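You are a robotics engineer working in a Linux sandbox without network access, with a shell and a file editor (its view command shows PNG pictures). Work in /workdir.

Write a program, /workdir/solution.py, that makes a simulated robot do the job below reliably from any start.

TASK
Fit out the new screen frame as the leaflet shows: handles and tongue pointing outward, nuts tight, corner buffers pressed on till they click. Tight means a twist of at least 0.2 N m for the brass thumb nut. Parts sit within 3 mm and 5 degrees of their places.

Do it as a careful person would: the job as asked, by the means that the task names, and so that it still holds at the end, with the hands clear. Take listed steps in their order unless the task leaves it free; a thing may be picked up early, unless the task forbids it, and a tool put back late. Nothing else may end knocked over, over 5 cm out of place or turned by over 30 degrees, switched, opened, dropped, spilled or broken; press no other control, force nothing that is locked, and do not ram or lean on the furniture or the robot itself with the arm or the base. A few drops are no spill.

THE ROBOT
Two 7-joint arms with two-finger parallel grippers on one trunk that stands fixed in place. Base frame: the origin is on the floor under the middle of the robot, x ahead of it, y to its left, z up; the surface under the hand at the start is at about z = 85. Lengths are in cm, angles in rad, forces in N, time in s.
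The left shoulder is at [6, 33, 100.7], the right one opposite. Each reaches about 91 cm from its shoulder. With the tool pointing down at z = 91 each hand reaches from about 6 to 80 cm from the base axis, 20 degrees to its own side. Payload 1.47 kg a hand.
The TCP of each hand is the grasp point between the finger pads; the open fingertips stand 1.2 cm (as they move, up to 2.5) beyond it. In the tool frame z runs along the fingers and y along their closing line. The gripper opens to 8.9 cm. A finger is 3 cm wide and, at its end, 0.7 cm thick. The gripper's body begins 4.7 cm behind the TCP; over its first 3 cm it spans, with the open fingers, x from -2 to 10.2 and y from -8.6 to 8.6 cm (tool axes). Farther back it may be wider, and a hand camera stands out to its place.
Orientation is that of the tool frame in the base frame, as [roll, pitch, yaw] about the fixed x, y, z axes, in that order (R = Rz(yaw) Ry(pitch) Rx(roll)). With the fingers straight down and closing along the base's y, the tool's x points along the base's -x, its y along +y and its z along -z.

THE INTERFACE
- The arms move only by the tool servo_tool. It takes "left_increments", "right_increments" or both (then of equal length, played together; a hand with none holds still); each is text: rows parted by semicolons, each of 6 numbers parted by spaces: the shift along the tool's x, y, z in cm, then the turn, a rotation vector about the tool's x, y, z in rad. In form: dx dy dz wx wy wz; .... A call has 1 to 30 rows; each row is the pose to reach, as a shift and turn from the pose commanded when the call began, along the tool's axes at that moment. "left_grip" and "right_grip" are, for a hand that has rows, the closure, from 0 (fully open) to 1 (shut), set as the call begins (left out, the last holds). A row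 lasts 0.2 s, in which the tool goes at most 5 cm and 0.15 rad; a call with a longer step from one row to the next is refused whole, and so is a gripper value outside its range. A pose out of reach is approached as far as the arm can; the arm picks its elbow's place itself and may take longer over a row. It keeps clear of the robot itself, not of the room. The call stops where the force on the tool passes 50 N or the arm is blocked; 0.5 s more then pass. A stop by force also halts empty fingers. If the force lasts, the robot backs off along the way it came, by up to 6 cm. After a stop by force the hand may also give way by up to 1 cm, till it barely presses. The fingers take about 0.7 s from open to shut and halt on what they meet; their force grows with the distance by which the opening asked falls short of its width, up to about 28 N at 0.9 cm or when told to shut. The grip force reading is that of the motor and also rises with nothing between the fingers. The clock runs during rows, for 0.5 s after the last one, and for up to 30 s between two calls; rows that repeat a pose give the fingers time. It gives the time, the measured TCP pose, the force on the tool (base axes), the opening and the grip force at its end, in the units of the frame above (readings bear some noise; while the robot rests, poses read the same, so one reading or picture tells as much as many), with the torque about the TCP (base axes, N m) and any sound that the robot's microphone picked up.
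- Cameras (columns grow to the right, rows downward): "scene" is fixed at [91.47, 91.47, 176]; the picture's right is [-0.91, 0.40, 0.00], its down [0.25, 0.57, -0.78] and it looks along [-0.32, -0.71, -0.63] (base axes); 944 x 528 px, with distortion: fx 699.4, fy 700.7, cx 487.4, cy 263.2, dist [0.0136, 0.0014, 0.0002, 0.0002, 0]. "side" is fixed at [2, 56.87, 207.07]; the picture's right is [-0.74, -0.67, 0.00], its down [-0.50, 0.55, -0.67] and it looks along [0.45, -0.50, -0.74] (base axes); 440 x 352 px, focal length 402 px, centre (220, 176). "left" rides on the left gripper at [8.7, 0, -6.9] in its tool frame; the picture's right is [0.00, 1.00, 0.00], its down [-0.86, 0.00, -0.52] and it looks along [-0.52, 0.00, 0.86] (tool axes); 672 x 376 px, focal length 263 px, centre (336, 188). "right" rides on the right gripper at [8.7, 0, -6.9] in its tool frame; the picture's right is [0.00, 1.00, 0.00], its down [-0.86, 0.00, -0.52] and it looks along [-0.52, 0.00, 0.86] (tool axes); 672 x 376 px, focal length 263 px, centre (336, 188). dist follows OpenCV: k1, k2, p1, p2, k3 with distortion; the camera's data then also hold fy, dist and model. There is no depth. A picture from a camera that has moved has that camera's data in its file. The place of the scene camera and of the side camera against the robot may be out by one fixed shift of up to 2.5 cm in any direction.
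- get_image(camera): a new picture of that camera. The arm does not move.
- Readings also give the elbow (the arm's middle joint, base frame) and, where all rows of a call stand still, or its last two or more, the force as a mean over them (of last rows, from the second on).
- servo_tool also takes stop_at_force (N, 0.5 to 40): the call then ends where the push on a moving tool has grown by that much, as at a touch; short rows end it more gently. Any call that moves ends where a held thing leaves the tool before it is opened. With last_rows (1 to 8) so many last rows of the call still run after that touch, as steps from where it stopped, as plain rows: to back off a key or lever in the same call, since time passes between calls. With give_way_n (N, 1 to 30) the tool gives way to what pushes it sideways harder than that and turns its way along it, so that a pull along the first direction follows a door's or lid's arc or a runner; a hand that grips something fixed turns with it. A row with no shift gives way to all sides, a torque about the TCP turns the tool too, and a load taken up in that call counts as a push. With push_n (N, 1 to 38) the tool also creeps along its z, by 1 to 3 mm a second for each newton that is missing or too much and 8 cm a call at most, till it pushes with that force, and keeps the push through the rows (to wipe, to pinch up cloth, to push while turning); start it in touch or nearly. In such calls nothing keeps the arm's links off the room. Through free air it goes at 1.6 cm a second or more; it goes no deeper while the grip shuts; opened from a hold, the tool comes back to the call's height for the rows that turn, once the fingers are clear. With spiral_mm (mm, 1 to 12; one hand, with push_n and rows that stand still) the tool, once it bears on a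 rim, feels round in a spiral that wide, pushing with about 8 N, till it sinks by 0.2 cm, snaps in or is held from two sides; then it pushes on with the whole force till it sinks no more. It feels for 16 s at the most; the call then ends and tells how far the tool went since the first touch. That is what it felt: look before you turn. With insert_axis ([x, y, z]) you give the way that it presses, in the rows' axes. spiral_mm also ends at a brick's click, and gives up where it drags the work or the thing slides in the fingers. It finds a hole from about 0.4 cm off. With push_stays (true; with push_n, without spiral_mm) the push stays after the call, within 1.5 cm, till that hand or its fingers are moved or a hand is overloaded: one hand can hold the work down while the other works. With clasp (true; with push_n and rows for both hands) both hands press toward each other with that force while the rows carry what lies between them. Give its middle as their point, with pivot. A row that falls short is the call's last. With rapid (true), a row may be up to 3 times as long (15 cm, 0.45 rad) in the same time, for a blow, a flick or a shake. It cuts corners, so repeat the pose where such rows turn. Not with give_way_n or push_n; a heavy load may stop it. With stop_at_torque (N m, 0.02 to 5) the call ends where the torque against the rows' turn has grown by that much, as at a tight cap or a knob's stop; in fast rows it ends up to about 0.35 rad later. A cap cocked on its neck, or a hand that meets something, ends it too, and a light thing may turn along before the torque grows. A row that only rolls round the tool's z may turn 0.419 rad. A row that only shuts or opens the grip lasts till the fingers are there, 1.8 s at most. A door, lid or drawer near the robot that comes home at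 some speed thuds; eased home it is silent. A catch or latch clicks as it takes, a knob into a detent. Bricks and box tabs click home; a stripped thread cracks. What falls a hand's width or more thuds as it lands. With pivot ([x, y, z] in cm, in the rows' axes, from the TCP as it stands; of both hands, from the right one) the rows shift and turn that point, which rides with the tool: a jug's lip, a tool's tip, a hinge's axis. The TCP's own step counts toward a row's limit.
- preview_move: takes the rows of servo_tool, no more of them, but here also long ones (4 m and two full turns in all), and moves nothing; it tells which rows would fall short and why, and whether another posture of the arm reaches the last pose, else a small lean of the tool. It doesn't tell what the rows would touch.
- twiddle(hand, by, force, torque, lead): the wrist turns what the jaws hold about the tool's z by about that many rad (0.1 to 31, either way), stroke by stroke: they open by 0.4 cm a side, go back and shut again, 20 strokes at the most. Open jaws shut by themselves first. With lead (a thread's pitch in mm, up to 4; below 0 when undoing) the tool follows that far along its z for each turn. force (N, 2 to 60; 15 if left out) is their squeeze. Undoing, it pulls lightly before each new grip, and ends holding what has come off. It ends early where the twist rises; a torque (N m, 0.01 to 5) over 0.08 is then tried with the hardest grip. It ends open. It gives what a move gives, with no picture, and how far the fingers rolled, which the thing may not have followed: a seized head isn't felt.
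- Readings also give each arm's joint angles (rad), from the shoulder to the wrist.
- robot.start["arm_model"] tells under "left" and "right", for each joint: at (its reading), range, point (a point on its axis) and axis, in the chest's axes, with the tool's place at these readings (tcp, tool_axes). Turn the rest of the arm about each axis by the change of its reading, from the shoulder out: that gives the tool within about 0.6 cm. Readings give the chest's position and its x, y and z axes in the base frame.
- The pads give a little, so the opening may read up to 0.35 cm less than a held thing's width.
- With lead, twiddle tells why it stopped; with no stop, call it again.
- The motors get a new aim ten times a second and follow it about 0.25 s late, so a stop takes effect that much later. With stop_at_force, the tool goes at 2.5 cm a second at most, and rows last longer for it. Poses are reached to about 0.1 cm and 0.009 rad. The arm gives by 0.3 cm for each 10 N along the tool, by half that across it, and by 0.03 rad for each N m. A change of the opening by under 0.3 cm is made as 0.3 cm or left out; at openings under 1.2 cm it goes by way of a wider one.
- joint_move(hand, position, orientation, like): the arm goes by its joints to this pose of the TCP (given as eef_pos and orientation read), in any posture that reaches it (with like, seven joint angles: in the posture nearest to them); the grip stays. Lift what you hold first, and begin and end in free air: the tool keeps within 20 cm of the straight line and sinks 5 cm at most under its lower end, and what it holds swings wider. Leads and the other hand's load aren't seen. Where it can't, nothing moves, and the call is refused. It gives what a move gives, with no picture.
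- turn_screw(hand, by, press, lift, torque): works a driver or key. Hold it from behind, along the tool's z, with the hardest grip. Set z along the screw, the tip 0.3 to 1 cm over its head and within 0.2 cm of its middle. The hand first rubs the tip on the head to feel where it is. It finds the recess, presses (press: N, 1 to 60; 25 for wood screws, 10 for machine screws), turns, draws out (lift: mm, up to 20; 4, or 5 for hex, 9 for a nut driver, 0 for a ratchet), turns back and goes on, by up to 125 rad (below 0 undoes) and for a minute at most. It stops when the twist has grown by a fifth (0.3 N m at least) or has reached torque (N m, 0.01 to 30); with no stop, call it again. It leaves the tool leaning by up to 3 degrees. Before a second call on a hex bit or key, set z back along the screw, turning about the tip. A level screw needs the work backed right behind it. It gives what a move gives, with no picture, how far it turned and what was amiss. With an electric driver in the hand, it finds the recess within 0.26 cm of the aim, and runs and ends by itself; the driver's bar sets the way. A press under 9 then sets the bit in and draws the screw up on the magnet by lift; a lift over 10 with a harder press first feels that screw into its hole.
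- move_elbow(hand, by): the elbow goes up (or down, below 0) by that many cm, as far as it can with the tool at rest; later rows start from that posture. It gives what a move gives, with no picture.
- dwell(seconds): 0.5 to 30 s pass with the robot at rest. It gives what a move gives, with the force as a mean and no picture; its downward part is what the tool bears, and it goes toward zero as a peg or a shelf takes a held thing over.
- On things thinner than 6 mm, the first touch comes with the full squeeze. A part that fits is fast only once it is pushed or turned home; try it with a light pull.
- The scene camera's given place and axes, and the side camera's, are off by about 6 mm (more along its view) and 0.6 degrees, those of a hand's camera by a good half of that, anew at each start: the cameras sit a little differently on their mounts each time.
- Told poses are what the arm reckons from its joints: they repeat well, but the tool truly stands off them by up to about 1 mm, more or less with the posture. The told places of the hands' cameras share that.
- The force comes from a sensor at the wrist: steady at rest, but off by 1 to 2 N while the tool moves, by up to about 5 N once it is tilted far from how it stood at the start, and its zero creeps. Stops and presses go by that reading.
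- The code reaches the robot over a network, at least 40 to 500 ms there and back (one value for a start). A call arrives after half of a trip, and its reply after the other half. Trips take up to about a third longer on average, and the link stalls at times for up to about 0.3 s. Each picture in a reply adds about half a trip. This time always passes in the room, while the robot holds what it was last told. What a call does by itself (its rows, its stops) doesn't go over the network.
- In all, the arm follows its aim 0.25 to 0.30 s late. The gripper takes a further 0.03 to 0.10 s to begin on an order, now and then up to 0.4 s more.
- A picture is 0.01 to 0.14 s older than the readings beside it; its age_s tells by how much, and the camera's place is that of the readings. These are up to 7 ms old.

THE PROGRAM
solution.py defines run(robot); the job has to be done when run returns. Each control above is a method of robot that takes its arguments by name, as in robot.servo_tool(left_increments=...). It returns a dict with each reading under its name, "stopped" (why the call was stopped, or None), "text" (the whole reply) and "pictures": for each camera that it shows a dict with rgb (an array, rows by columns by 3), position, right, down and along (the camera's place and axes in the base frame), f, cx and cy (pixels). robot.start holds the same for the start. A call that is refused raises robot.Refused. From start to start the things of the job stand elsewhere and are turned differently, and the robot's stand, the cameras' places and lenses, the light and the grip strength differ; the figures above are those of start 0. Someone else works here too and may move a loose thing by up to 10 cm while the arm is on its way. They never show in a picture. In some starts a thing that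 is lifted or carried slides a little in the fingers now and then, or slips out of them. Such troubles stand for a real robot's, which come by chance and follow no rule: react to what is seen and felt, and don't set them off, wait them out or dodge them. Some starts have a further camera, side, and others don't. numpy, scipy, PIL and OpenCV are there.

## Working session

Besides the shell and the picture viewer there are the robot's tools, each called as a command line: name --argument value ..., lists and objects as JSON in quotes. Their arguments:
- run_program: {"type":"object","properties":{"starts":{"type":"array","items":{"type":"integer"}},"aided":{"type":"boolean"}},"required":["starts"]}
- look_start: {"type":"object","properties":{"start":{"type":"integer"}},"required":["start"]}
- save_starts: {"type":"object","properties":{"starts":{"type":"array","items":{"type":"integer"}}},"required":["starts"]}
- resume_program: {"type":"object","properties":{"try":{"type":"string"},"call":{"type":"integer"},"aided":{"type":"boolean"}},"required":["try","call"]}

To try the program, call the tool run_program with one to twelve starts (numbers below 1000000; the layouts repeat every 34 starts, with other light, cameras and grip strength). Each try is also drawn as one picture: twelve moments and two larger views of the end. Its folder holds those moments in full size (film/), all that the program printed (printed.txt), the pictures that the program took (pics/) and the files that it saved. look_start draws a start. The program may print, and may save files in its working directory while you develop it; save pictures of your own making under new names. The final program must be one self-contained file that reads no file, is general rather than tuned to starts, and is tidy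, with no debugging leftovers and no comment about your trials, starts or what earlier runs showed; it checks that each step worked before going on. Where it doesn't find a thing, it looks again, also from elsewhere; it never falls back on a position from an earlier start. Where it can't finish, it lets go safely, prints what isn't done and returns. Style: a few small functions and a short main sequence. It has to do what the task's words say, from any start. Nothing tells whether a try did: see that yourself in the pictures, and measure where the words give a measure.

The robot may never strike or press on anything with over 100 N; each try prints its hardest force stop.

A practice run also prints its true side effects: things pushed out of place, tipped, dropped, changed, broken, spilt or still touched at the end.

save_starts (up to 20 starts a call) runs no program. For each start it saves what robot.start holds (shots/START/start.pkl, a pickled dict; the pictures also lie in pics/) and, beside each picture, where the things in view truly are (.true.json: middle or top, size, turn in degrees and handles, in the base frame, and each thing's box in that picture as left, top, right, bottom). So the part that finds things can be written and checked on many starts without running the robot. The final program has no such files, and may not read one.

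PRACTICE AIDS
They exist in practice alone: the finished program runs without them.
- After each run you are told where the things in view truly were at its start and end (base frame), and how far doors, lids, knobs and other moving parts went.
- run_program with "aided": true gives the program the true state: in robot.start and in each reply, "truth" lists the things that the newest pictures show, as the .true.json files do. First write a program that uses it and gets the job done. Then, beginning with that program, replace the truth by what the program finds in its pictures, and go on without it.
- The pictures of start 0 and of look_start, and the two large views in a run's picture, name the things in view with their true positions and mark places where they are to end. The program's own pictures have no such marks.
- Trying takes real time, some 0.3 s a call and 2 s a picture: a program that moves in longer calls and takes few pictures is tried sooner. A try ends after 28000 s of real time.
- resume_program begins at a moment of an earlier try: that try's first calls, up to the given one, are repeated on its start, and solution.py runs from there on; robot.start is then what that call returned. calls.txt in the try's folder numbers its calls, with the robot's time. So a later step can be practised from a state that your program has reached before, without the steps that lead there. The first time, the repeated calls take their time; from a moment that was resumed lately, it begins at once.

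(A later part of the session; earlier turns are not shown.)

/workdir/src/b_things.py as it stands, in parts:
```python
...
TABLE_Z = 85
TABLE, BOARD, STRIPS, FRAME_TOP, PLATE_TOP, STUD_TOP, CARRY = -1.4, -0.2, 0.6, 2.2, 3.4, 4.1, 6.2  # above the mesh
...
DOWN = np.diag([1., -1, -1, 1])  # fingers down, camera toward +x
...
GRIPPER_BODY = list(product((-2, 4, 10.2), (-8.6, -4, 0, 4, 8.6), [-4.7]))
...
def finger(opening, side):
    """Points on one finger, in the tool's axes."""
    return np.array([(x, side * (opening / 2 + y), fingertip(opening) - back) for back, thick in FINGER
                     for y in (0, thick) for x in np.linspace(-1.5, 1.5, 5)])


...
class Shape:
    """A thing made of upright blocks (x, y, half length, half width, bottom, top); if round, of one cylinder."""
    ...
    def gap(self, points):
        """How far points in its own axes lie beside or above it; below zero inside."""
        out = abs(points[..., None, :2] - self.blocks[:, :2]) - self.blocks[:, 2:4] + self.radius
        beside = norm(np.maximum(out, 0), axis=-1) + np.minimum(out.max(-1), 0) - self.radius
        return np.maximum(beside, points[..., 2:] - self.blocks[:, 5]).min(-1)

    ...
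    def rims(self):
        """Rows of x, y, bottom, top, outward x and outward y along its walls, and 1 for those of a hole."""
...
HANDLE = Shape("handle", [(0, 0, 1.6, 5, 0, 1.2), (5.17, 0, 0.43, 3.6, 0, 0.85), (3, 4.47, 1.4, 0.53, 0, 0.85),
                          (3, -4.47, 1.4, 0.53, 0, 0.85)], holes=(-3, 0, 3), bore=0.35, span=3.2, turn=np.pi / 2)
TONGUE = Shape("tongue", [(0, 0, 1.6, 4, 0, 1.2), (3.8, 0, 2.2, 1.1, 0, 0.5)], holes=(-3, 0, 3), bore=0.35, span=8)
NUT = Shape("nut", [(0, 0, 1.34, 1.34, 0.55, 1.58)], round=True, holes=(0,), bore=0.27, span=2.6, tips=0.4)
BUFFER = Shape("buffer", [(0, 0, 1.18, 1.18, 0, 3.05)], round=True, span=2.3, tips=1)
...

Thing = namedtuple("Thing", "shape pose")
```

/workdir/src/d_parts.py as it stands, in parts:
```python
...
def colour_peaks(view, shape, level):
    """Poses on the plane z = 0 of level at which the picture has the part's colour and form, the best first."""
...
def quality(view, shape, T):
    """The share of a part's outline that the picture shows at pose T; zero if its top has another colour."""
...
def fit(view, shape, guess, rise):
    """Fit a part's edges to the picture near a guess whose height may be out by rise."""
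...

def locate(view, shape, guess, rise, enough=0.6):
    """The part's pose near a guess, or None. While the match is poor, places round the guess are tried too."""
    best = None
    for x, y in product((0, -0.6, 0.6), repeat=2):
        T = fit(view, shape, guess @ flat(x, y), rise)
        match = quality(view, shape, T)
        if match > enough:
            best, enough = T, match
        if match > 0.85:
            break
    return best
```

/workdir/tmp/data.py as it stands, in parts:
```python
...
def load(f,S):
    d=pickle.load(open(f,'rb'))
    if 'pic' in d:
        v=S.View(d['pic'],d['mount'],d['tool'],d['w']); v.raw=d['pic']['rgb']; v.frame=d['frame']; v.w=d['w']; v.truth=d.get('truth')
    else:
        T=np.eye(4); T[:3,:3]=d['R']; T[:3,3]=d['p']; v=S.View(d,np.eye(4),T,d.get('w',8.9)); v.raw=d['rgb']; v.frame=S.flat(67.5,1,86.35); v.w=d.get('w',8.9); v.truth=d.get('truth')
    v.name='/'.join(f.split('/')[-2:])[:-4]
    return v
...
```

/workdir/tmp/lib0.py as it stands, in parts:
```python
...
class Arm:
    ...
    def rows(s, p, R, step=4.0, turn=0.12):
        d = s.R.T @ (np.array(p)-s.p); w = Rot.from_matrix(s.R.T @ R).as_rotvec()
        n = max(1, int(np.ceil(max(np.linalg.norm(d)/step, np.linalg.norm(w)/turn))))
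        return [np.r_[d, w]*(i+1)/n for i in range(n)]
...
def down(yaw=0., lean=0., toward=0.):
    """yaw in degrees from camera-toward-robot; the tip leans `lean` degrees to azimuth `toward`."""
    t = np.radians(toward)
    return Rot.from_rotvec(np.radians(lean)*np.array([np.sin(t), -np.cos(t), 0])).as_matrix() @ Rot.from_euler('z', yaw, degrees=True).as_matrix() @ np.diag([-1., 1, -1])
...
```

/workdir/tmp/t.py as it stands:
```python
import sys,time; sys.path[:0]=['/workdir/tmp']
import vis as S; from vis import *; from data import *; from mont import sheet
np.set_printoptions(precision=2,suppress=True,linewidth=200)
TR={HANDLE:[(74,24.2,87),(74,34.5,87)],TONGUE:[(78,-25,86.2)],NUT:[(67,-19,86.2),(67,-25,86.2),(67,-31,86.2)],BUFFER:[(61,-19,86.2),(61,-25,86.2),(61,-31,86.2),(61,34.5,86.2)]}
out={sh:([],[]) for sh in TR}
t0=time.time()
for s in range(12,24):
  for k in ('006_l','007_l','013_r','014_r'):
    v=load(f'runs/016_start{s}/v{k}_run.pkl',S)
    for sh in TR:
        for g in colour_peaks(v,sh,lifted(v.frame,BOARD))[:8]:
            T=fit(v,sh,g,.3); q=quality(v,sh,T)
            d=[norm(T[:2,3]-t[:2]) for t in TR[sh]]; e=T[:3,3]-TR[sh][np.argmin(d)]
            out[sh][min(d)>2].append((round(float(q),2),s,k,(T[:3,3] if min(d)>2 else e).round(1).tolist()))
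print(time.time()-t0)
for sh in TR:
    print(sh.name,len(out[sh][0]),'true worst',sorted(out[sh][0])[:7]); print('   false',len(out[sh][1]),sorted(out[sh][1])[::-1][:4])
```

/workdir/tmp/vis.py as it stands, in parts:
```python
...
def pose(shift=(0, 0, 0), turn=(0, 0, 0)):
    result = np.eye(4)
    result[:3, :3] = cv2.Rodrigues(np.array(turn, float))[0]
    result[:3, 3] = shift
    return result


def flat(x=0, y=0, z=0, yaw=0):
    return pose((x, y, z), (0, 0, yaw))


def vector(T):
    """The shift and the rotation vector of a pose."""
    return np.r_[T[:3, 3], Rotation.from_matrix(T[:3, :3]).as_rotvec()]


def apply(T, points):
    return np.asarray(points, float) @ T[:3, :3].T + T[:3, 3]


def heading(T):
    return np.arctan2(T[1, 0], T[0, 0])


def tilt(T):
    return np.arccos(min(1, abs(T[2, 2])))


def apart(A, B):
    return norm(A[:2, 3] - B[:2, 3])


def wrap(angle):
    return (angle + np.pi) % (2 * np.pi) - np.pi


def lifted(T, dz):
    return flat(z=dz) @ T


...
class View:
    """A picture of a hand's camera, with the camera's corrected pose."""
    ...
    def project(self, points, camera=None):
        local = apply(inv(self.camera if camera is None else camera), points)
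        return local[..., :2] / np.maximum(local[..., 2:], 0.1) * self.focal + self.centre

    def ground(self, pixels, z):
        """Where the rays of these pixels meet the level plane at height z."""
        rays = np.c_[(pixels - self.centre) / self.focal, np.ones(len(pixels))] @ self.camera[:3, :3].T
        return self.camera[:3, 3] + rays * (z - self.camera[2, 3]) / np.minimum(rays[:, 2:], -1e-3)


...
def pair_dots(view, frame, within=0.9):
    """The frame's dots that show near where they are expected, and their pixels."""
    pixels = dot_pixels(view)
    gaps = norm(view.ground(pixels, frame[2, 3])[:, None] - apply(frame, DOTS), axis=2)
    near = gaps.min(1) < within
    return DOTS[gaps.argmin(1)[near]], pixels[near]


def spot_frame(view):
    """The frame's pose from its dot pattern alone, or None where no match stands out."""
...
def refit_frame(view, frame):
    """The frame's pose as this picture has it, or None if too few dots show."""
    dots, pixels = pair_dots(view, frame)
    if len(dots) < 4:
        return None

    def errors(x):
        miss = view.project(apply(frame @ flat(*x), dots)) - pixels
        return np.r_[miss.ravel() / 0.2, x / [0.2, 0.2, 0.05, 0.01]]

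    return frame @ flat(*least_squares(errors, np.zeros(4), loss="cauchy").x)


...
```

```bash
cd /workdir; sed -i 's/out\[sh\]\[min(d)>2\]/out[sh][int(min(d)>2)]/' tmp/t.py; python3 tmp/t.py
```

```text
98.12532114982605
handle 24 true worst [(0.62, 17, '006_l', [-0.2, 0.2, 0.1]), (0.64, 17, '006_l', [0.0, 0.1, -0.4]), (0.64, 21, '006_l', [0.0, -0.1, -0.3]), (0.65, 12, '006_l', [0.0, 0.1, -0.0]), (0.67, 21, '006_l', [-0.2, -0.1, 0.3]), (0.68, 18, '006_l', [-0.0, -0.0, 0.1]), (0.72, 18, '006_l', [0.1, -0.0, -0.2])]
   false 323 [(0.62, 13, '007_l', [58.5, 0.1, 86.8]), (0.6, 20, '007_l', [58.5, -0.3, 86.6]), (0.6, 12, '014_r', [58.4, 2.4, 86.5]), (0.59, 23, '006_l', [58.0, -0.5, 86.3])]
tongue 13 true worst [(0.33, 22, '013_r', [-1.8, 0.8, 0.0]), (0.58, 23, '013_r', [0.3, -0.1, -0.4]), (0.67, 16, '013_r', [0.2, 0.0, -0.1]), (0.7, 15, '013_r', [0.2, -0.0, -0.1]), (0.76, 18, '013_r', [0.2, 0.0, -0.1]), (0.79, 20, '013_r', [0.1, 0.1, -0.1]), (0.82, 17, '013_r', [0.1, 0.1, -0.1])]
   false 8 [(0.33, 19, '013_r', [75.8, -25.8, 86.4]), (0.31, 13, '013_r', [76.0, -26.0, 86.1]), (0.3, 21, '013_r', [75.7, -25.9, 86.1]), (0.29, 22, '013_r', [75.8, -26.0, 86.4])]
nut 72 true worst [(0.84, 23, '013_r', [-0.1, -0.1, 0.2]), (0.86, 23, '013_r', [-0.1, -0.0, 0.2]), (0.9, 23, '014_r', [0.0, -0.0, -0.1]), (0.91, 15, '013_r', [0.1, -0.0, 0.0]), (0.91, 16, '013_r', [-0.1, 0.0, 0.2]), (0.91, 16, '013_r', [-0.1, 0.1, 0.1]), (0.91, 20, '013_r', [-0.1, 0.1, 0.1])]
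   false 227 [(0.5, 23, '006_l', [57.7, 46.1, 86.3]), (0.5, 16, '007_l', [57.5, 45.9, 86.1]), (0.5, 15, '006_l', [57.7, 46.4, 86.4]), (0.41, 23, '006_l', [71.2, 34.4, 86.4])]
buffer 92 true worst [(1.0, 12, '006_l', [-0.0, 0.2, -0.2]), (1.0, 12, '007_l', [0.2, 0.2, -0.3]), (1.0, 12, '013_r', [-0.0, 0.0, 0.0]), (1.0, 12, '013_r', [-0.0, 0.1, 0.1]), (1.0, 12, '013_r', [0.0, 0.1, 0.4]), (1.0, 12, '014_r', [0.0, 0.1, -0.1]), (1.0, 12, '014_r', [0.0, 0.1, -0.0])]
   false 287 [(0.65, 20, '007_l', [54.4, 43.0, 86.3]), (0.62, 20, '006_l', [55.1, 43.1, 86.2]), (0.62, 16, '006_l', [55.2, 43.1, 86.2]), (0.62, 15, '007_l', [48.0, 19.4, 86.7])]
```

```bash
cd /workdir; python3 - <<'E'
import re
s=open('src/d_parts.py').read()
s=s[:s.index('def locate')]+'''def locate(view, shape, guess, rise, offsets=(0, -0.6, 0.6)):
    """The part's pose near a guess, or None. While the match is poor, places round the guess are tried too."""
    best, to_beat = None, 0.7 if shape.round else 0.55
    for x, y in product(offsets, repeat=2):
        T = fit(view, shape, guess @ flat(x, y), rise)
        match = quality(view, shape, T)
        if match > to_beat:
            best, to_beat = T, match
        if match > 0.85:
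            break
    return best


def settle(view, shape, guess, frame):
    """Locate a part at rest. If it lies level, it is put at the height of the surface that bears it."""
    T = locate(view, shape, guess, 0.5)
    if T is None or tilt(T) > 0.07:
        return T
    levels = frame[2, 3] + np.array([TABLE, BOARD, FRAME_TOP, PLATE_TOP] + [STRIPS] * (not shape.round))
    level = levels[abs(levels - T[2, 3]).argmin()]
    if abs(level - T[2, 3]) > 0.6:
        return T
    return fit(view, shape, flat(*view.ground(view.project([T[:3, 3]]), level)[0], heading(T)), 0.01)
'''
open('src/d_parts.py','w').write(s)
s=open('src/c_view.py').read()
s=s.replace('''    """The frame's pose as this picture has it, or None if too few dots show."""
    dots, pixels = pair_dots(view, frame)
    if len(dots) < 4:
        return None
''','''    """The frame's pose as this picture has it; unchanged if too few dots show."""
    dots, pixels = pair_dots(view, frame)
    if len(dots) < 4:
        return frame
''')
open('src/c_view.py','w').write(s)
E
cat > src/e_arm.py <<'E'

# ---------------------------------------------------------------- moving

class Setback(Exception):
    """A step did not work out."""


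def expect(condition, trouble):
    if not condition:
        raise Setback(trouble)


class Arm:
    """One arm: its readings, the pose last commanded (aim), its camera's mount and its idea of the frame."""

    def __init__(self, robot, side):
        self.robot, self.side = robot, side
        self.shoulder = np.add(robot.start["arm_model"][side]["point"][0], robot.start["chest position"])
        self.mount, self.frame, self.parked = np.eye(4), None, False
        self.load = None  # the part that it carries, in the tool's axes
        self.read(robot.start)

    def read(self, reply, aim=None):
        self.stopped, self.heard = reply["stopped"], reply.get("heard", "")
        self.width, self.force = reply[self.side + "_grip_width"], np.array(reply[self.side + "_wrist_force"])
        turn = Rotation.from_euler("xyz", reply[self.side + "_orientation"]).as_rotvec()
        self.tool = pose(reply[self.side + "_eef_pos"], turn)
        self.aim = self.tool if aim is None or self.stopped else aim

    def servo(self, rows, opening=None, **options):
        options[self.side + "_increments"] = ";".join(" ".join(f"{v:.4f}" for v in row) for row in rows)
        if opening is not None:
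            options[self.side + "_grip"] = float(np.clip(1 - opening / 8.9, 0, 1))
        aim = None if "push_n" in options else self.aim @ pose(rows[-1][:3], rows[-1][3:])
        self.read(self.robot.servo_tool(**options), aim)
        self.parked = False

    def grip(self, opening):
        self.servo([np.zeros(6)], opening)

    def bearing(self, T):
        return np.arctan2(T[1, 3] - self.shoulder[1], T[0, 3] - self.shoulder[0])

    def split(self, T):
        """A tool pose as place, lean and the camera's heading, which stays within half a turn of straight outward."""
        axis = np.cross([0, 0, -1], T[:3, 2])
        lean = axis * tilt(T) / max(norm(axis), 1e-9)
        outward = self.bearing(T)
        return np.r_[T[:3, 3], lean, outward + wrap(heading(pose(turn=-lean) @ T) - outward)]

    def twist(self, T):
        """How far the wrist is rolled from its middle at a tool pose."""
        return self.split(T)[6] - self.bearing(T)

    def stretch(self, T):
        """The distance from shoulder to wrist that a tool pose needs."""
        wrist = T[:3, 3] - 24.7 * T[:3, 2] - self.shoulder
        along = wrist @ T[:3, 2]
        return np.hypot(np.sqrt(wrist @ wrist - along ** 2) - 7.6, along)

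    def line(self, A, B, step):
        a, b = self.split(A), self.split(B)
        count = int(max(norm(b[:3] - a[:3]) / step, (norm(b[3:6] - a[3:6]) + abs(b[6] - a[6])) / 0.14)) + 1
        return [pose(s[:3], s[3:6]) @ flat(yaw=s[6]) @ DOWN for s in np.linspace(a, b, count + 1)[1:]]

    def move(self, *targets, opening=None, step=3.5, **options):
        """Go through the targets along straight lines, till something stops the arm."""
        path = [self.aim]
        for target in targets:
            path += self.line(path[-1], target, step)
        for first in range(1, len(path), 21):
            self.servo([vector(inv(self.aim) @ T) for T in path[first:first + 21]], opening, **options)
            if self.stopped:
                break

    def go(self, *targets, **options):
        """A move through free air, which nothing should stop."""
        self.move(*targets, **options)
        expect(not self.stopped, self.stopped)

    def roll(self, angle, about, sink=0, **options):
        """Roll round an axis that runs along the fingers through a point in the tool's axes."""
        self.servo([np.r_[about - apply(flat(z=-share * sink, yaw=share * angle), about), 0, 0, share * angle]
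                    for share in np.linspace(0, 1, int(abs(angle) / 0.41) + 2)[1:]], **options)

    def park(self):
        out = np.sign(self.shoulder[1])
        T = flat(40, out * 40, TABLE_Z + 26, out * 0.2) @ DOWN
        if self.tool[2, 3] < TABLE_Z + 20:
            self.move(self.aim @ flat(z=-3), T)
        angles = Rotation.from_matrix(T[:3, :3]).as_euler("xyz")
        self.read(self.robot.joint_move(hand=self.side, position=T[:3, 3].tolist(), orientation=angles.tolist(),
                                        like=[-0.2, 0, 0, 1.6, 0, 1.4, 0]), T)
        self.parked = True

    def look(self):
        picture = self.robot.get_image(camera=self.side)["pictures"][self.side]
        return View(picture, self.mount, self.tool, self.width)

    def look_at(self, point, distance, lean=0.5, roll=0, aside=0):
        """Point the shut fingers at a place from this far off and take a picture."""
        T = flat(*point)
        T = T @ flat(yaw=self.bearing(T) + aside) @ pose(turn=(0, -lean, 0)) @ flat(yaw=roll - aside)
        self.go(T @ DOWN @ flat(z=-distance), opening=0)
        return self.look()

    def above(self, T):
        """A part's pose raised to the height at which parts are carried."""
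        return lifted(T, self.frame[2, 3] + CARRY - T[2, 3])

E
cat > src/f_bench.py <<'E'

# ---------------------------------------------------------------- finding and planning

Way = namedtuple("Way", "cost arm grip start end")


class Bench:
    """The two arms, and what is known of the frame and of the loose and the fitted parts."""

    def __init__(self, robot):
        self.arms = [Arm(robot, "left"), Arm(robot, "right")]
        self.arm, self.loose, self.fitted = self.arms[0], [], []

    def use(self, arm):
        """Make an arm the working one and park the other."""
        for other in self.arms:
            if other is not arm and not other.parked:
                other.park()
        self.arm = arm
        return arm

    def nearest(self, point):
        return self.use(min(self.arms, key=lambda arm: norm(arm.shoulder - point)))

    def find_frame(self):
        for arm in self.arms:
            arm.park()
        for lean, x, y in product((0.5, 0.3), (64, 48, 76), (2, -14, 18, -32, 34)):
            point = (x, y, TABLE_Z)
            frame = spot_frame(self.nearest(point).look_at(point, 16, lean))
            if frame is not None and all(self.calibrate(self.use(arm), frame) for arm in self.arms):
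                return
        raise Setback("the frame is not to be seen")

    def calibrate(self, arm, frame):
        """Measure the frame, and how the arm's camera sits on its mount, from four sides."""
        views = [arm.look_at(frame[:3, 3], *stance)
                 for stance in ((12, 0.55, 0, 0), (12, 0.45, 2, 1), (10, 0.2, 0, 0), (12, 0.45, -2, -1))]
        arm.mount, arm.frame, good_views = solve_mount(views, frame)
        return good_views >= 3

    def missing(self, shape):
        return (sum(seat.shape is shape for seat in SEATS.values())
                - sum(part.shape is shape for part in self.loose + self.fitted))

    def search(self):
        """Look from one place after another till no part is missing."""
        near = sorted(VANTAGES[:2], key=lambda place: norm(apply(self.arm.frame, place) - self.arm.tool[:3, 3]))
        for place in near + VANTAGES[2:]:
            wanted = [shape for shape in (HANDLE, TONGUE, NUT, BUFFER) if self.missing(shape)]
            if not wanted:
                return
            point = apply(self.arm.frame, place)
            view = self.nearest(point).look_at(point, 21)
            for shape in wanted:
                for guess in colour_peaks(view, shape, lifted(self.arm.frame, BOARD))[:8]:
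                    T = locate(view, shape, guess, 0.5, offsets=[0]) if self.missing(shape) else None
                    if T is not None and self.gaps(apply(T, [(0, 0, shape.height - 0.3)])).min() > 0:
                        self.loose.append(Thing(shape, T))

    def gaps(self, points, but=None):
        """The least room between these points and each known thing."""
        things = [Thing(FRAME, self.arm.frame)] + self.loose + self.fitted
        return np.array([shape.gap(apply(inv(T), points)).min() for shape, T in things if T is not but])

    def stance(self, arm, shape, grip, T):
        """The easiest way for an arm to have this grip on a part at T: its cost and the part's pose, spun if round."""
        hand = np.vstack([finger(shape.opening, 1), finger(shape.opening, -1), GRIPPER_BODY])
        best = np.inf, T
        for spin in np.arange(24 if shape.round else 1) * np.pi / 12:
            spun = T @ flat(yaw=spin)
            stretch, twist = arm.stretch(arm.above(spun) @ grip), arm.twist(spun @ grip)
            cost = 0.3 * max(0, stretch - 58) + 0.3 * twist ** 2 + 2 * tilt(grip)
            if stretch < 64.3 and abs(twist) < 2.95 and cost < best[0]:
                gaps = self.gaps(apply(spun @ grip, hand), but=T)
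                cost += 6 * np.maximum(0.8 - gaps, 0).sum() + 30 * (gaps.min() < 0.05)
                best = min(best, (cost, spun), key=lambda stance: stance[0])
        return best

    def stances(self, shape, T, upright=False):
        return [(arm, grip, *self.stance(arm, shape, grip, T)) if tilt(grip) < 0.01 or not upright
                else (arm, grip, np.inf, T) for arm in self.arms for grip in shape.grips]

    def free_spots(self, shape):
        """Poses on the board at which a part can be put down."""
        spots = [self.arm.frame @ flat(x, y, BOARD, quarter * np.pi / 2)
                 for x, y in SPOTS for quarter in range(1 if shape.round else 4)]
        return [T for T in spots if self.gaps(apply(T, shape.rims[:, :3] * [1, 1, 0])).min() > 1.5]

    def plan(self, shape, seat):
        """The easiest way for a loose part to its seat or, where there is none, to a spot from which there is one."""
        parts = [part.pose for part in self.loose if part.shape is shape]
        expect(parts, f"no loose {shape.name} is to be seen")
        starts = [self.stances(shape, T) for T in [T for T in parts if apart(T, seat) < 0.5] or parts]
        end = self.stances(shape, seat, upright=shape is NUT)
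        way = easiest(starts, end)
        if way.cost > 30:
            for spot in self.free_spots(shape):
                via = self.stances(shape, spot)
                there = easiest(starts, via)
                way = min(way, there._replace(cost=there.cost + easiest([via], end).cost + 8), key=lambda w: w.cost)
        expect(way.cost < np.inf, f"no {shape.name} is within reach")
        return way


def easiest(starts, end):
    """The easiest way, with one arm and one grip, from any of the starts to the end."""
    return min((Way(first + last, arm, grip, A, B) for start in starts
                for (arm, grip, first, A), (_, _, last, B) in zip(start, end)), key=lambda way: way.cost)

E
cat > src/g_steps.py <<'E'

# ---------------------------------------------------------------- the steps

def grasp(bench, shape, way):
    """Look closely at a loose part, lower the fingers round it, make sure that it is still there, and grip it."""
    arm = bench.use(way.arm)
    bench.loose = [part for part in bench.loose if apart(part.pose, way.start) > 0.01]
    arm.go(arm.above(way.start) @ way.grip, opening=shape.opening)
    T = settle(arm.look(), shape, way.start, arm.frame)
    expect(T is not None, f"the {shape.name} is no longer there")
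    arm.move(arm.above(T) @ way.grip, T @ way.grip, step=0.5, stop_at_force=5)
    expect(abs(arm.tool - T @ way.grip)[2, 3] < 0.3, "the fingers met something")
    seen = locate(arm.look(), shape, T, 0.05)
    expect(seen is not None and apart(seen, T) < 0.4, f"the {shape.name} has moved")
    arm.grip(0)
    expect(abs(arm.width - shape.span) < 0.4, f"the {shape.name} is not in the grip")
    arm.load = Thing(shape, inv(way.grip))


def carry(arm, T):
    """Lift the load and bring it over pose T."""
    grip = inv(arm.load.pose)
    arm.go(arm.above(arm.aim @ arm.load.pose) @ grip, step=1.5)
    arm.go(arm.above(T) @ grip)


def release(arm, opening):
    """Open the fingers and raise them clear of everything."""
    arm.load = None
    arm.grip(opening)
    arm.move(lifted(arm.aim, max(0, arm.frame[2, 3] + CARRY + 3 - arm.aim[2, 3])), step=1.5)


def put_down(bench, spot):
    arm, (shape, hold) = bench.arm, bench.arm.load
    carry(arm, spot)
    arm.move(lifted(spot, -0.3) @ inv(hold), step=0.4, stop_at_force=4)
    bench.loose.append(Thing(shape, arm.tool @ hold))
    release(arm, shape.opening)


def align(arm, seat):
    """See the load and the frame in one picture. Gives the tool pose at which the load is home on its seat."""
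    view, (shape, hold) = arm.look(), arm.load
    part = locate(view, shape, arm.tool @ hold, 0.08)
    expect(part is not None, f"the {shape.name} has shifted in the fingers")
    arm.frame, arm.load = refit_frame(view, arm.frame), Thing(shape, inv(arm.tool) @ part)
    home = arm.frame @ seat
    return (pose(home[:3, 3] - part[:3, 3]) if shape.round else home @ inv(part)) @ arm.aim


def lower(arm, home, within, force):
    """Lower the load till it touches; if it stays too high, feel round for the hole."""
    arm.go(lifted(home, arm.aim[2, 3] - home[2, 3] - 0.5))
    arm.move(lifted(home, -0.3), step=0.25, stop_at_force=force)
    if arm.tool[2, 3] - home[2, 3] > within:
        arm.servo([np.zeros(6)] * 2, push_n=12, spiral_mm=3, insert_axis=(-arm.tool[2, :3]).tolist())
    expect(arm.tool[2, 3] - home[2, 3] < within, "it does not go on")


def seat_plate(arm, home):
    lower(arm, home, 0.25, force=6)


def screw_nut(arm, home):
    """Start the nut on its stud, run it down in long strokes and tighten it."""
    lower(arm, home, STUD_TOP - PLATE_TOP + 0.3, force=4)
    axis = arm.load.pose[:3, 3] * [1, 0, 0]
    for _ in range(14):
        angle = 2.3 + arm.twist(arm.aim)
        arm.roll(angle, axis, sink=0.1 * angle / (2 * np.pi), stop_at_torque=0.1)
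        if arm.stopped:
            break
        if arm.load:
            rest, force = arm.aim, arm.force
            arm.move(lifted(rest, 0.2))
            expect(force[2] - arm.force[2] > 2, "the nut has not caught the thread")
            arm.load = None
            arm.move(rest)
        arm.grip(3.8)
        arm.roll(-4.6, axis)
        arm.grip(0)
    arm.load = None
    arm.grip(3.8)
    arm.roll(arm.twist(arm.aim) - 0.8, axis)
    arm.read(arm.robot.twiddle(hand=arm.side, by=6.3, lead=1, torque=0.28))
    expect("torque" in (arm.stopped or ""), "the nut is not tight")


def press_buffer(arm, home):
    """Set the buffer on its peg and press harder and harder till it clicks."""
    lower(arm, home, 0.4, force=10)
    arm.load, clicked, seated = None, "snap" in arm.heard, arm.tool
    give = seated[:3, :3] @ np.diag([0.015, 0.015, 0.03]) @ seated[:3, :3].T  # cm for each N
    for push in (26, 34, 42):
        if not clicked:
            arm.move(pose(give @ [0, 0, -push]) @ seated, step=0.2)
            clicked = "snap" in arm.heard
    arm.move(seated)
    expect(clicked, "the buffer has not clicked")


def fit_part(bench, seat, way):
    """Bring the load onto its seat, fasten it, let go and check by sight that it sits there."""
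    arm, shape = bench.arm, seat.shape
    carry(arm, way.end)
    {HANDLE: seat_plate, TONGUE: seat_plate, NUT: screw_nut, BUFFER: press_buffer}[shape](arm, align(arm, seat.pose))
    release(arm, shape.opening)
    view = arm.look()
    home = refit_frame(view, arm.frame) @ seat.pose
    T = locate(view, shape, home, 0.2)
    expect(T is not None and norm(T[:3, 3] - home[:3, 3]) < 0.4, f"the {shape.name} is not on its seat")
    bench.fitted.append(Thing(shape, home))


def recover(bench):
    """After a setback: put down what the hand still carries, or else let go and raise the hand."""
    arm = bench.arm
    if arm.load and arm.width > 1:
        shape, grip = arm.load.shape, inv(arm.load.pose)
        stances = [bench.stance(arm, shape, grip, spot) for spot in bench.free_spots(shape)]
        put_down(bench, min(stances, key=lambda stance: stance[0])[1])
    else:
        release(arm, min(arm.width + 1, 8.9))


def install(bench, seat):
    """Fetch a part, by way of a free spot if need be, and fit it. Starts over after a setback."""
    for _ in range(7):
        try:
            bench.search()
            home = bench.arm.frame @ seat.pose
            way = bench.plan(seat.shape, home)
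            grasp(bench, seat.shape, way)
            if apart(way.end, home) < 0.01:
                return fit_part(bench, seat, way)
            put_down(bench, way.end)
        except Setback as trouble:
            print("Trying again:", trouble)
            recover(bench)
    raise Setback(f"the {seat.shape.name} could not be fitted")


def run(robot):
    bench, to_do = Bench(robot), list(SEATS)
    try:
        bench.find_frame()
        while to_do:
            install(bench, SEATS[to_do[0]])
            del to_do[0]
    except (Setback, robot.Refused) as trouble:
        print(f"Stopped: {trouble}. Not done: {', '.join(to_do)}.")
    else:
        print("The frame is fitted out.")
    bench.use(None)
E
python3 - <<'E'
s=open('/workdir/src/b_things.py').read()
s=s[:s.index('STUDS = ')]+'''Thing = namedtuple("Thing", "shape pose")
SEATS = {  # in the frame's axes and in the leaflet's order; left and right as one reads the label
    "left handle": Thing(HANDLE, flat(0, 11.3, FRAME_TOP, np.pi / 2)),
    "right handle": Thing(HANDLE, flat(0, -11.3, FRAME_TOP, -np.pi / 2)),
    "tongue": Thing(TONGUE, flat(-9.3, 0, FRAME_TOP, np.pi)),
    "right nut": Thing(NUT, flat(0, -11.3, PLATE_TOP)),
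    "tongue's nut": Thing(NUT, flat(-9.3, 0, PLATE_TOP)),
    "left nut": Thing(NUT, flat(0, 11.3, PLATE_TOP)),
    "far left buffer": Thing(BUFFER, flat(9.3, 11.3, FRAME_TOP)),
    "far right buffer": Thing(BUFFER, flat(9.3, -11.3, FRAME_TOP)),
    "near right buffer": Thing(BUFFER, flat(-9.3, -11.3, FRAME_TOP)),
    "near left buffer": Thing(BUFFER, flat(-9.3, 11.3, FRAME_TOP))}
FRAME = Shape("frame", [(0, y, 11, 1.7, 0, FRAME_TOP) for y in (11.3, -11.3)]
              + [(x, 0, 1.7, 13, 0, FRAME_TOP) for x in (9.3, -9.3)]
              + [(*T[:2, 3], 0.3, 0.3, 0, STUD_TOP) for shape, T in SEATS.values() if shape is NUT]
              + [(*T[:2, 3], 0.4, 0.4, 0, FRAME_TOP + 0.8) for shape, T in SEATS.values() if shape is BUFFER]
              + [(x, y, 1.8, 1.8, 0, 1.2) for x, y in product((10.4, -10.4), (12.4, -12.4))])
SPOTS = [(-15.5, y) for y in range(-28, 29, 7)] + [(-10, y) for y in (-29, -22, 22, 29)]  # on the board
VANTAGES = [(2, 25, 0), (2, -25, 0), (-10, -20, 0), (-10, 20, 0), (-6, 0, 0), (4, -36, 0), (4, 36, 0), (8, -10, 0),
            (8, 10, 0)]
'''
open('/workdir/src/b_things.py','w').write(s)
E
cat > src/dev.py <<'E'


# ======== development hooks
import pickle, time, sys, builtins, traceback
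np.set_printoptions(precision=3, suppress=True, linewidth=200)
_N=[0]; CLOCK=[0]; _LOG=open('log.txt','w',buffering=1)
def log(*a): builtins.print(*a,file=_LOG)
def print(*a):
    log('####',*a); builtins.print('%.0f'%CLOCK[0],' '.join(str(x) for x in a)[:150])
def _chain(n=3,skip=2):
    f=sys._getframe(skip); names=[]
    while f and len(names)<n:
        if f.f_code.co_name not in ('servo','move','go','<listcomp>','<genexpr>'): names.append(f.f_code.co_name)
        f=f.f_back
    return names
def _look(self):
    rep=self.robot.get_image(camera=self.side); pic=dict(rep['pictures'][self.side]); _N[0]+=1
    name='v%03d_%s_%s'%(_N[0],self.side[0],_chain(1)[0])
    pickle.dump(dict(pic=pic,mount=self.mount,tool=self.tool,w=self.width,frame=self.frame,truth=rep.get('truth'),side=self.side,t=CLOCK[0],load=self.load and (self.load.shape.name,self.load.pose)),open(name+'.pkl','wb'))
    log('   [%s]'%name); v=View(pic,self.mount,self.tool,self.width); v.truth=rep.get('truth'); v.caller=_chain(1)[0]
    return v
Arm.look=_look
_read=Arm.read
def read(self,reply,aim=None):
    _read(self,reply,aim); CLOCK[0]=reply['time_s']; q=reply[self.side+'_joint angles']
    e=vector(self.tool@inv(aim))[3:] if aim is not None else np.zeros(3)
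    extra={k:v for k,v in reply.items() if not k.startswith(('stopped','left_','right_','chest')) and k not in ('text','pictures','truth','time_s','arm_model') and 'allow' not in k}
    log('%6.1f %s %-24s p %s e %s r %.3f f %s mz %.2f w %.2f q3 %.1f q7 %.1f %s %s'%(reply['time_s'],self.side[0],'<'.join(_chain(2)),self.tool[:3,3].round(2),(self.tool[:3,3]-aim[:3,3]).round(2) if aim is not None else '',norm(e),self.force,reply[self.side+'_moment'][2],self.width,q[2],q[6],(self.stopped or '')[:110],str(extra)[:200] if extra else ''))
Arm.read=read
_locate=locate
def locate(view,shape,guess,rise,**k):
    T=_locate(view,shape,guess,rise,**k)
    if T is not None:
        tr=''
        if isinstance(getattr(view,'truth',None),list):
            c=[t for t in view.truth if shape.name in t['name'] and 'centre' in t]
            if c: t=min(c,key=lambda t:norm(np.array(t['centre'])-T[:3,3])); tr='truth %s yaw %s tilt %s'%(t['centre'],t.get('yaw'),t.get('tilt'))
        log('      locate',shape.name,'q %.2f'%quality(view,shape,T),T[:3,3].round(2),'d',(T[:3,3]-guess[:3,3]).round(2),vector(inv(guess)@T)[3:],tr)
    elif not k: log('      locate',shape.name,'NONE q %.2f'%quality(view,shape,fit(view,shape,guess,rise)),guess[:3,3].round(2))
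    return T
_refit=refit_frame
def refit_frame(view,frame):
    T=_refit(view,frame); log('      frame',len(pair_dots(view,frame)[0]),vector(T)[[0,1,2,5]],'d',vector(inv(frame)@T)[[0,1,2,5]]); return T
_solve=solve_mount
def solve_mount(views,frame):
    r=_solve(views,frame); log('      mount',vector(r[0]),vector(r[1]),r[2]); return r
_plan=Bench.plan
def plan(self,shape,seat):
    t=time.process_time(); w=_plan(self,shape,seat)
    log('== plan',shape.name,w.arm.side,'cost %.1f lean %.0f'%(w.cost,np.degrees(tilt(w.grip))),w.start[:3,3].round(1),'tw %.1f'%w.arm.twist(w.start@w.grip),'->',w.end[:3,3].round(1),'tw %.1f'%w.arm.twist(w.end@w.grip),'cpu %.1f'%(time.process_time()-t)); return w
Bench.plan=plan
_run=run
def run(robot):
    try: _run(robot)
    except Exception: log(traceback.format_exc()); raise
E
cat > build.sh <<'E'
#!/bin/bash
cd /workdir
cat src/[a-g]_*.py > tmp/vis.py
if [ "$1" = final ]; then cp tmp/vis.py solution.py; else cat tmp/vis.py src/dev.py $1 > solution.py; fi
python3 -m pyflakes tmp/vis.py 2>/dev/null; wc -l tmp/vis.py
E
chmod +x build.sh; ./build.sh
cat > tmp/t.py <<'E'
import sys,time,pickle; sys.path[:0]=['/workdir/tmp']
import vis as S; from vis import *
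np.set_printoptions(precision=2,suppress=True,linewidth=200)
class R: start=pickle.load(open('shots/0/start.pkl','rb'))
R.start.setdefault('stopped',None)
b=Bench(R)
for a in b.arms: a.frame=flat(67.5,1,86.4)
b.loose=[Thing(HANDLE,flat(74,y,87,-np.pi/2)) for y in (24.2,34.5)]+[Thing(TONGUE,flat(78,-25,86.2,np.pi))]+[Thing(NUT,flat(67,y,86.2)) for y in (-19,-25,-31)]+[Thing(BUFFER,flat(61,y,86.2)) for y in (-19,-25,-31,34.5)]
for n,seat in SEATS.items():
    while 1:
        home=b.arm.frame@seat.pose; t=time.time()
        w=b.plan(seat.shape,home); a=w.arm
        print(n,a.side,'cost %.1f lean %.0f'%(w.cost,np.degrees(tilt(w.grip))),w.start[:3,3],'tw %.1f st %.1f'%(a.twist(w.start@w.grip),a.stretch(a.above(w.start)@w.grip)),'->',w.end[:3,3],'tw %.1f st %.1f'%(a.twist(w.end@w.grip),a.stretch(a.above(w.end)@w.grip)),'%.1f s'%(time.time()-t))
        b.loose=[p for p in b.loose if apart(p.pose,w.start)>.01]
        if apart(w.end,home)<.01: b.fitted.append(Thing(seat.shape,home)); break
        b.loose.append(Thing(seat.shape,w.end))
E
python3 tmp/t.py
```

```text
745 tmp/vis.py
left handle left cost 5.3 lean 0 [74.  34.5 87. ] tw -0.0 st 63.4 -> [67.5 12.3 88.6] tw -2.8 st 60.4 0.1 s
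right handle left cost 3.1 lean 30 [74.  24.2 87. ] tw 0.1 st 50.1 -> [ 67.5 -10.3  88.6] tw 0.6 st 59.1 0.1 s
tongue right cost 3.2 lean 20 [ 78.  -25.   86.2] tw -0.1 st 58.3 -> [58.2  1.  88.6] tw -0.6 st 50.0 0.1 s
right nut right cost 2.6 lean 0 [ 67.  -31.   86.2] tw -0.0 st 56.9 -> [ 67.5 -10.3  89.8] tw -0.1 st 61.1 0.2 s
tongue's nut right cost 1.7 lean 0 [ 67.  -25.   86.2] tw -0.1 st 57.3 -> [58.2  1.  89.8] tw -0.1 st 58.1 0.1 s
left nut right cost 11.1 lean 0 [ 67.  -19.   86.2] tw 1.3 st 58.3 -> [52.   8.  86.2] tw 0.1 st 57.4 0.6 s
left nut left cost 2.4 lean 0 [52.   8.  86.2] tw -0.0 st 48.8 -> [67.5 12.3 89.8] tw 0.1 st 60.5 0.1 s
far left buffer left cost 1.9 lean 20 [61.  34.5 86.2] tw -0.0 st 41.9 -> [76.8 12.3 88.6] tw 0.0 st 59.6 0.2 s
far right buffer right cost 2.0 lean 20 [ 61.  -19.   86.2] tw 0.0 st 43.5 -> [ 76.8 -10.3  88.6] tw -0.0 st 60.2 0.2 s
near right buffer right cost 0.0 lean 0 [ 61.  -31.   86.2] tw -0.0 st 51.5 -> [ 58.2 -10.3  88.6] tw 0.1 st 53.2 0.1 s
near left buffer right cost 1.3 lean 10 [ 61.  -25.   86.2] tw 0.1 st 47.2 -> [58.2 12.3 88.6] tw 0.1 st 59.9 0.1 s
```

run_program --starts '[12,13,14]' --aided true

```text
start 12: the program ran to its end; ended at 249 s after 126 calls; force stops 0; side effects: none; picture: runs/017_start12/film.png
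truly, at the start (base frame, cm): screen handle middle [74.0, 32.5, 87.6], turned -90.0 degrees; screen handle middle [74.0, 22.2, 87.6], turned -90.0 degrees; register tongue middle [75.8, -25.0, 86.8], turned 180.0 degrees; brass thumb nut middle [67.0, -19.0, 87.0], turned -90.0 degrees; brass thumb nut middle [67.0, -25.0, 87.0], turned -90.0 degrees; brass thumb nut middle [67.0, -31.0, 87.0], turned -90.0 degrees; corner buffer middle [61.0, 34.5, 87.8], turned -90.0 degrees; corner buffer middle [61.0, -19.0, 87.8], turned -90.0 degrees; corner buffer middle [61.0, -25.0, 87.8], turned -90.0 degrees; corner buffer middle [61.0, -31.0, 87.8], turned -90.0 degrees; front panel of the first station middle [42.7, -68.2, 85.0], its own corners [[38.8, -52.4, 85.0], [38.4, -82.5, 85.0], [49.0, -84.9, 85.0], [50.2, -53.0, 85.0]], 100% lying open; first near register stop middle [19.3, -69.6, 84.3], slid to 0.0 (shut -4.0, open 4.0); middle panel of the first station middle [59.0, -69.7, 85.0], its own corners [[55.0, -54.1, 85.0], [54.7, -84.0, 85.0], [65.1, -86.0, 85.0], [66.4, -55.0, 85.0]], 100% lying open; screen parts board middle [65.0, 1.0, 86.0], turned -90.0 degrees; new screen frame middle [67.5, 1.0, 88.3], turned -90.0 degrees
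truly, at the end (base frame, cm): screen handle middle [67.4, 14.2, 89.2], turned 90.0 degrees; screen handle middle [67.4, -12.4, 89.2], turned -90.0 degrees; register tongue middle [55.9, 0.9, 89.2], turned 180.0 degrees; brass thumb nut middle [67.0, -19.0, 87.0], turned -90.0 degrees; brass thumb nut middle [67.0, -25.0, 87.0], turned -90.0 degrees; brass thumb nut middle [67.0, -31.0, 87.0], turned -90.0 degrees; corner buffer middle [60.9, 34.5, 87.8], turned -90.0 degrees; corner buffer middle [61.0, -19.0, 87.8], turned -90.0 degrees; corner buffer middle [61.0, -25.0, 87.8], turned -90.0 degrees; corner buffer middle [61.0, -31.0, 87.8], turned -90.0 degrees; small squeegee middle [53.7, 57.0, 88.4], turned -90.0 degrees; front panel of the first station middle [42.7, -68.2, 85.0], its own corners [[38.8, -52.4, 85.0], [38.4, -82.5, 85.0], [49.0, -84.9, 85.0], [50.2, -53.0, 85.0]], 100% lying open; first near wing screw middle [18.8, -69.6, 87.5], turned to 0.0 degrees (shut 0.0, open 180.0); middle panel of the first station middle [59.0, -69.7, 85.0], its own corners [[55.0, -54.1, 85.0], [54.7, -84.0, 85.0], [65.1, -86.0, 85.0], [66.4, -55.0, 85.0]], 100% lying open; sample screen middle [72.5, 57.0, 86.3], turned -90.0 degrees; first near register stop middle [19.3, -69.6, 84.3], slid to 0.0 (shut -4.0, open 4.0)
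truly, parts that move: first near register stop slides from -40 (shut) to 40 (open) mm: 0 at the start, 0 to 0 on the way, 0 at the end; first near wing screw turns from 0 (shut) to 180 (open) degrees: 0 at the start, 0 to 0 on the way, 0 at the end
175 Trying again: the fingers met something
187 Trying again: the fingers met something
198 Trying again: the fingers met something
208 Trying again: the fingers met something
219 Trying again: the fingers met something
231 Trying again: the fingers met something
243 Trying again: the fingers met something
245 Stopped: the nut could not be fitted. Not done: right nut, tongue's nut, left nut, far left buffer, far right buffer, near right buffer, near left buf

start 13: the program ran to its end; ended at 923 s after 371 calls; force stops 0; side effects: none; picture: runs/017_start13/film.png
truly, at the start (base frame, cm): screen handle middle [74.0, 32.5, 87.6], turned -90.0 degrees; screen handle middle [74.0, 22.2, 87.6], turned -90.0 degrees; register tongue middle [75.8, -25.0, 86.8], turned 180.0 degrees; brass thumb nut middle [67.0, -19.0, 87.0], turned -90.0 degrees; brass thumb nut middle [67.0, -25.0, 87.0], turned -90.0 degrees; brass thumb nut middle [67.0, -31.0, 87.0], turned -90.0 degrees; corner buffer middle [61.0, 34.5, 87.8], turned -90.0 degrees; corner buffer middle [61.0, -19.0, 87.8], turned -90.0 degrees; corner buffer middle [61.0, -25.0, 87.8], turned -90.0 degrees; corner buffer middle [61.0, -31.0, 87.8], turned -90.0 degrees; front panel of the first station middle [42.7, -68.2, 85.0], its own corners [[38.8, -52.5, 85.0], [38.4, -82.5, 85.0], [49.0, -84.9, 85.0], [50.2, -53.1, 85.0]], 100% lying open; first near register stop middle [19.2, -69.6, 84.3], slid to 0.0 (shut -4.0, open 4.0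); middle panel of the first station middle [58.9, -69.7, 85.0], its own corners [[55.0, -54.2, 85.0], [54.7, -84.0, 85.0], [65.1, -86.0, 85.0], [66.4, -55.0, 85.0]], 100% lying open
truly, at the end (base frame, cm): screen handle middle [67.5, 14.3, 89.2], turned 90.0 degrees; screen handle middle [67.6, -12.4, 89.2], turned -90.0 degrees; register tongue middle [56.1, 0.8, 89.2], turned -180.0 degrees; brass thumb nut middle [67.5, 12.2, 90.6], turned -149.0 degrees; brass thumb nut middle [58.2, 0.9, 90.6], turned -87.0 degrees; brass thumb nut middle [67.6, -10.4, 90.6], turned -100.0 degrees; corner buffer middle [76.8, 12.2, 90.2], turned -105.0 degrees; corner buffer middle [76.9, -10.4, 90.3], turned -104.0 degrees; corner buffer middle [61.0, -25.0, 87.8], turned -90.0 degrees; corner buffer middle [51.8, -6.1, 87.8], turned -68.0 degrees; small squeegee middle [53.7, 57.0, 88.4], turned -90.0 degrees; front panel of the first station middle [42.7, -68.2, 85.0], its own corners [[38.8, -52.5, 85.0], [38.4, -82.5, 85.0], [49.0, -84.9, 85.0], [50.2, -53.1, 85.0]], 100% lying open; first near wing screw middle [18.8, -69.6, 87.5], turned to 0.0 degrees (shut 0.0, open 180.0); middle panel of the first station middle [58.9, -69.7, 85.0], its own corners [[55.0, -54.2, 85.0], [54.7, -84.0, 85.0], [65.1, -86.0, 85.0], [66.4, -55.0, 85.0]], 100% lying open; sample screen middle [72.5, 57.0, 86.3], turned -90.0 degrees; first near register stop middle [19.2, -69.6, 84.3], slid to 0.0 (shut -4.0, open 4.0)
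truly, parts that move: first near register stop slides from -40 (shut) to 40 (open) mm: 0 at the start, 0 to 0 on the way, 0 at the end; first near wing screw turns from 0 (shut) to 180 (open) degrees: 0 at the start, 0 to 0 on the way, 0 at the end
650 Trying again: the buffer has not clicked
692 Trying again: it does not go on
739 Trying again: it does not go on
786 Trying again: it does not go on
833 Trying again: it does not go on
857 Trying again: the buffer has shifted in the fingers
906 Trying again: it does not go on
918 Stopped: the buffer could not be fitted. Not done: far right buffer, near right buffer, near left buffer.

start 14: the program ran to its end; ended at 944 s after 383 calls; force stops 0; side effects: none; picture: runs/017_start14/film.png
truly, at the start (base frame, cm): screen handle middle [74.0, 32.5, 87.6], turned -90.0 degrees; screen handle middle [74.0, 22.2, 87.6], turned -90.0 degrees; register tongue middle [75.8, -25.0, 86.8], turned 180.0 degrees; brass thumb nut middle [67.0, -19.0, 87.0], turned -90.0 degrees; brass thumb nut middle [67.0, -25.0, 87.0], turned -90.0 degrees; brass thumb nut middle [67.0, -31.0, 87.0], turned -90.0 degrees; corner buffer middle [61.0, 34.5, 87.8], turned -90.0 degrees; corner buffer middle [61.0, -19.0, 87.8], turned -90.0 degrees; corner buffer middle [61.0, -25.0, 87.8], turned -90.0 degrees; corner buffer middle [61.0, -31.0, 87.8], turned -90.0 degrees; front panel of the first station middle [42.7, -68.2, 85.0], its own corners [[38.8, -52.5, 85.0], [38.4, -82.5, 85.0], [49.0, -84.9, 85.0], [50.2, -53.1, 85.0]], 100% lying open; first near wing screw middle [18.8, -69.6, 87.5], turned to 0.0 degrees (shut 0.0, open 180.0); first near register stop middle [19.2, -69.6, 84.3], slid to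 0.0 (shut -4.0, open 4.0); middle panel of the first station middle [58.9, -69.7, 85.0], its own corners [[55.0, -54.2, 85.0], [54.7, -84.0, 85.0], [65.1, -86.0, 85.0], [66.4, -55.0, 85.0]], 100% lying open; screen parts board middle [65.0, 1.0, 86.0], turned -90.0 degrees; new screen frame middle [67.5, 1.0, 88.3], turned -90.0 degrees
truly, at the end (base frame, cm): screen handle middle [67.6, 14.4, 89.2], turned 90.0 degrees; screen handle middle [67.6, -12.2, 89.2], turned -90.0 degrees; register tongue middle [56.1, 1.1, 89.2], turned 180.0 degrees; brass thumb nut middle [67.5, 12.3, 90.6], turned -145.0 degrees; brass thumb nut middle [58.2, 1.0, 90.6], turned -86.0 degrees; brass thumb nut middle [67.5, -10.3, 90.6], turned -91.0 degrees; corner buffer middle [76.8, 12.4, 90.3], turned -145.0 degrees; corner buffer middle [51.5, -13.1, 87.8], turned -90.0 degrees; corner buffer middle [61.0, -25.0, 87.8], turned -90.0 degrees; corner buffer middle [61.0, -31.0, 87.8], turned -90.0 degrees; small squeegee middle [53.7, 57.0, 88.4], turned -90.0 degrees; front panel of the first station middle [42.7, -68.2, 85.0], its own corners [[38.8, -52.5, 85.0], [38.4, -82.5, 85.0], [49.0, -84.9, 85.0], [50.2, -53.1, 85.0]], 100% lying open; first near wing screw middle [18.8, -69.6, 87.5], turned to 0.0 degrees (shut 0.0, open 180.0); middle panel of the first station middle [58.9, -69.7, 85.0], its own corners [[55.0, -54.2, 85.0], [54.7, -84.0, 85.0], [65.1, -86.0, 85.0], [66.4, -55.0, 85.0]], 100% lying open; sample screen middle [72.5, 57.0, 86.3], turned -90.0 degrees
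truly, parts that move: first near wing screw turns from 0 (shut) to 180 (open) degrees: 0 at the start, 0 to 0 on the way, 0 at the end; first near register stop slides from -40 (shut) to 40 (open) mm: 0 at the start, 0 to 0 on the way, 0 at the end
103 Trying again: the handle has shifted in the fingers
231 Trying again: stopped in row 5 (right hand): the held thing left the tool; the commanded pose is now the measured one
649 Trying again: the buffer has not clicked
694 Trying again: it does not go on
740 Trying again: it does not go on
787 Trying again: it does not go on
833 Trying again: it does not go on
880 Trying again: it does not go on
927 Trying again: it does not go on
939 Stopped: the buffer could not be fitted. Not done: far left buffer, far right buffer, near right buffer, near left buffer.
```

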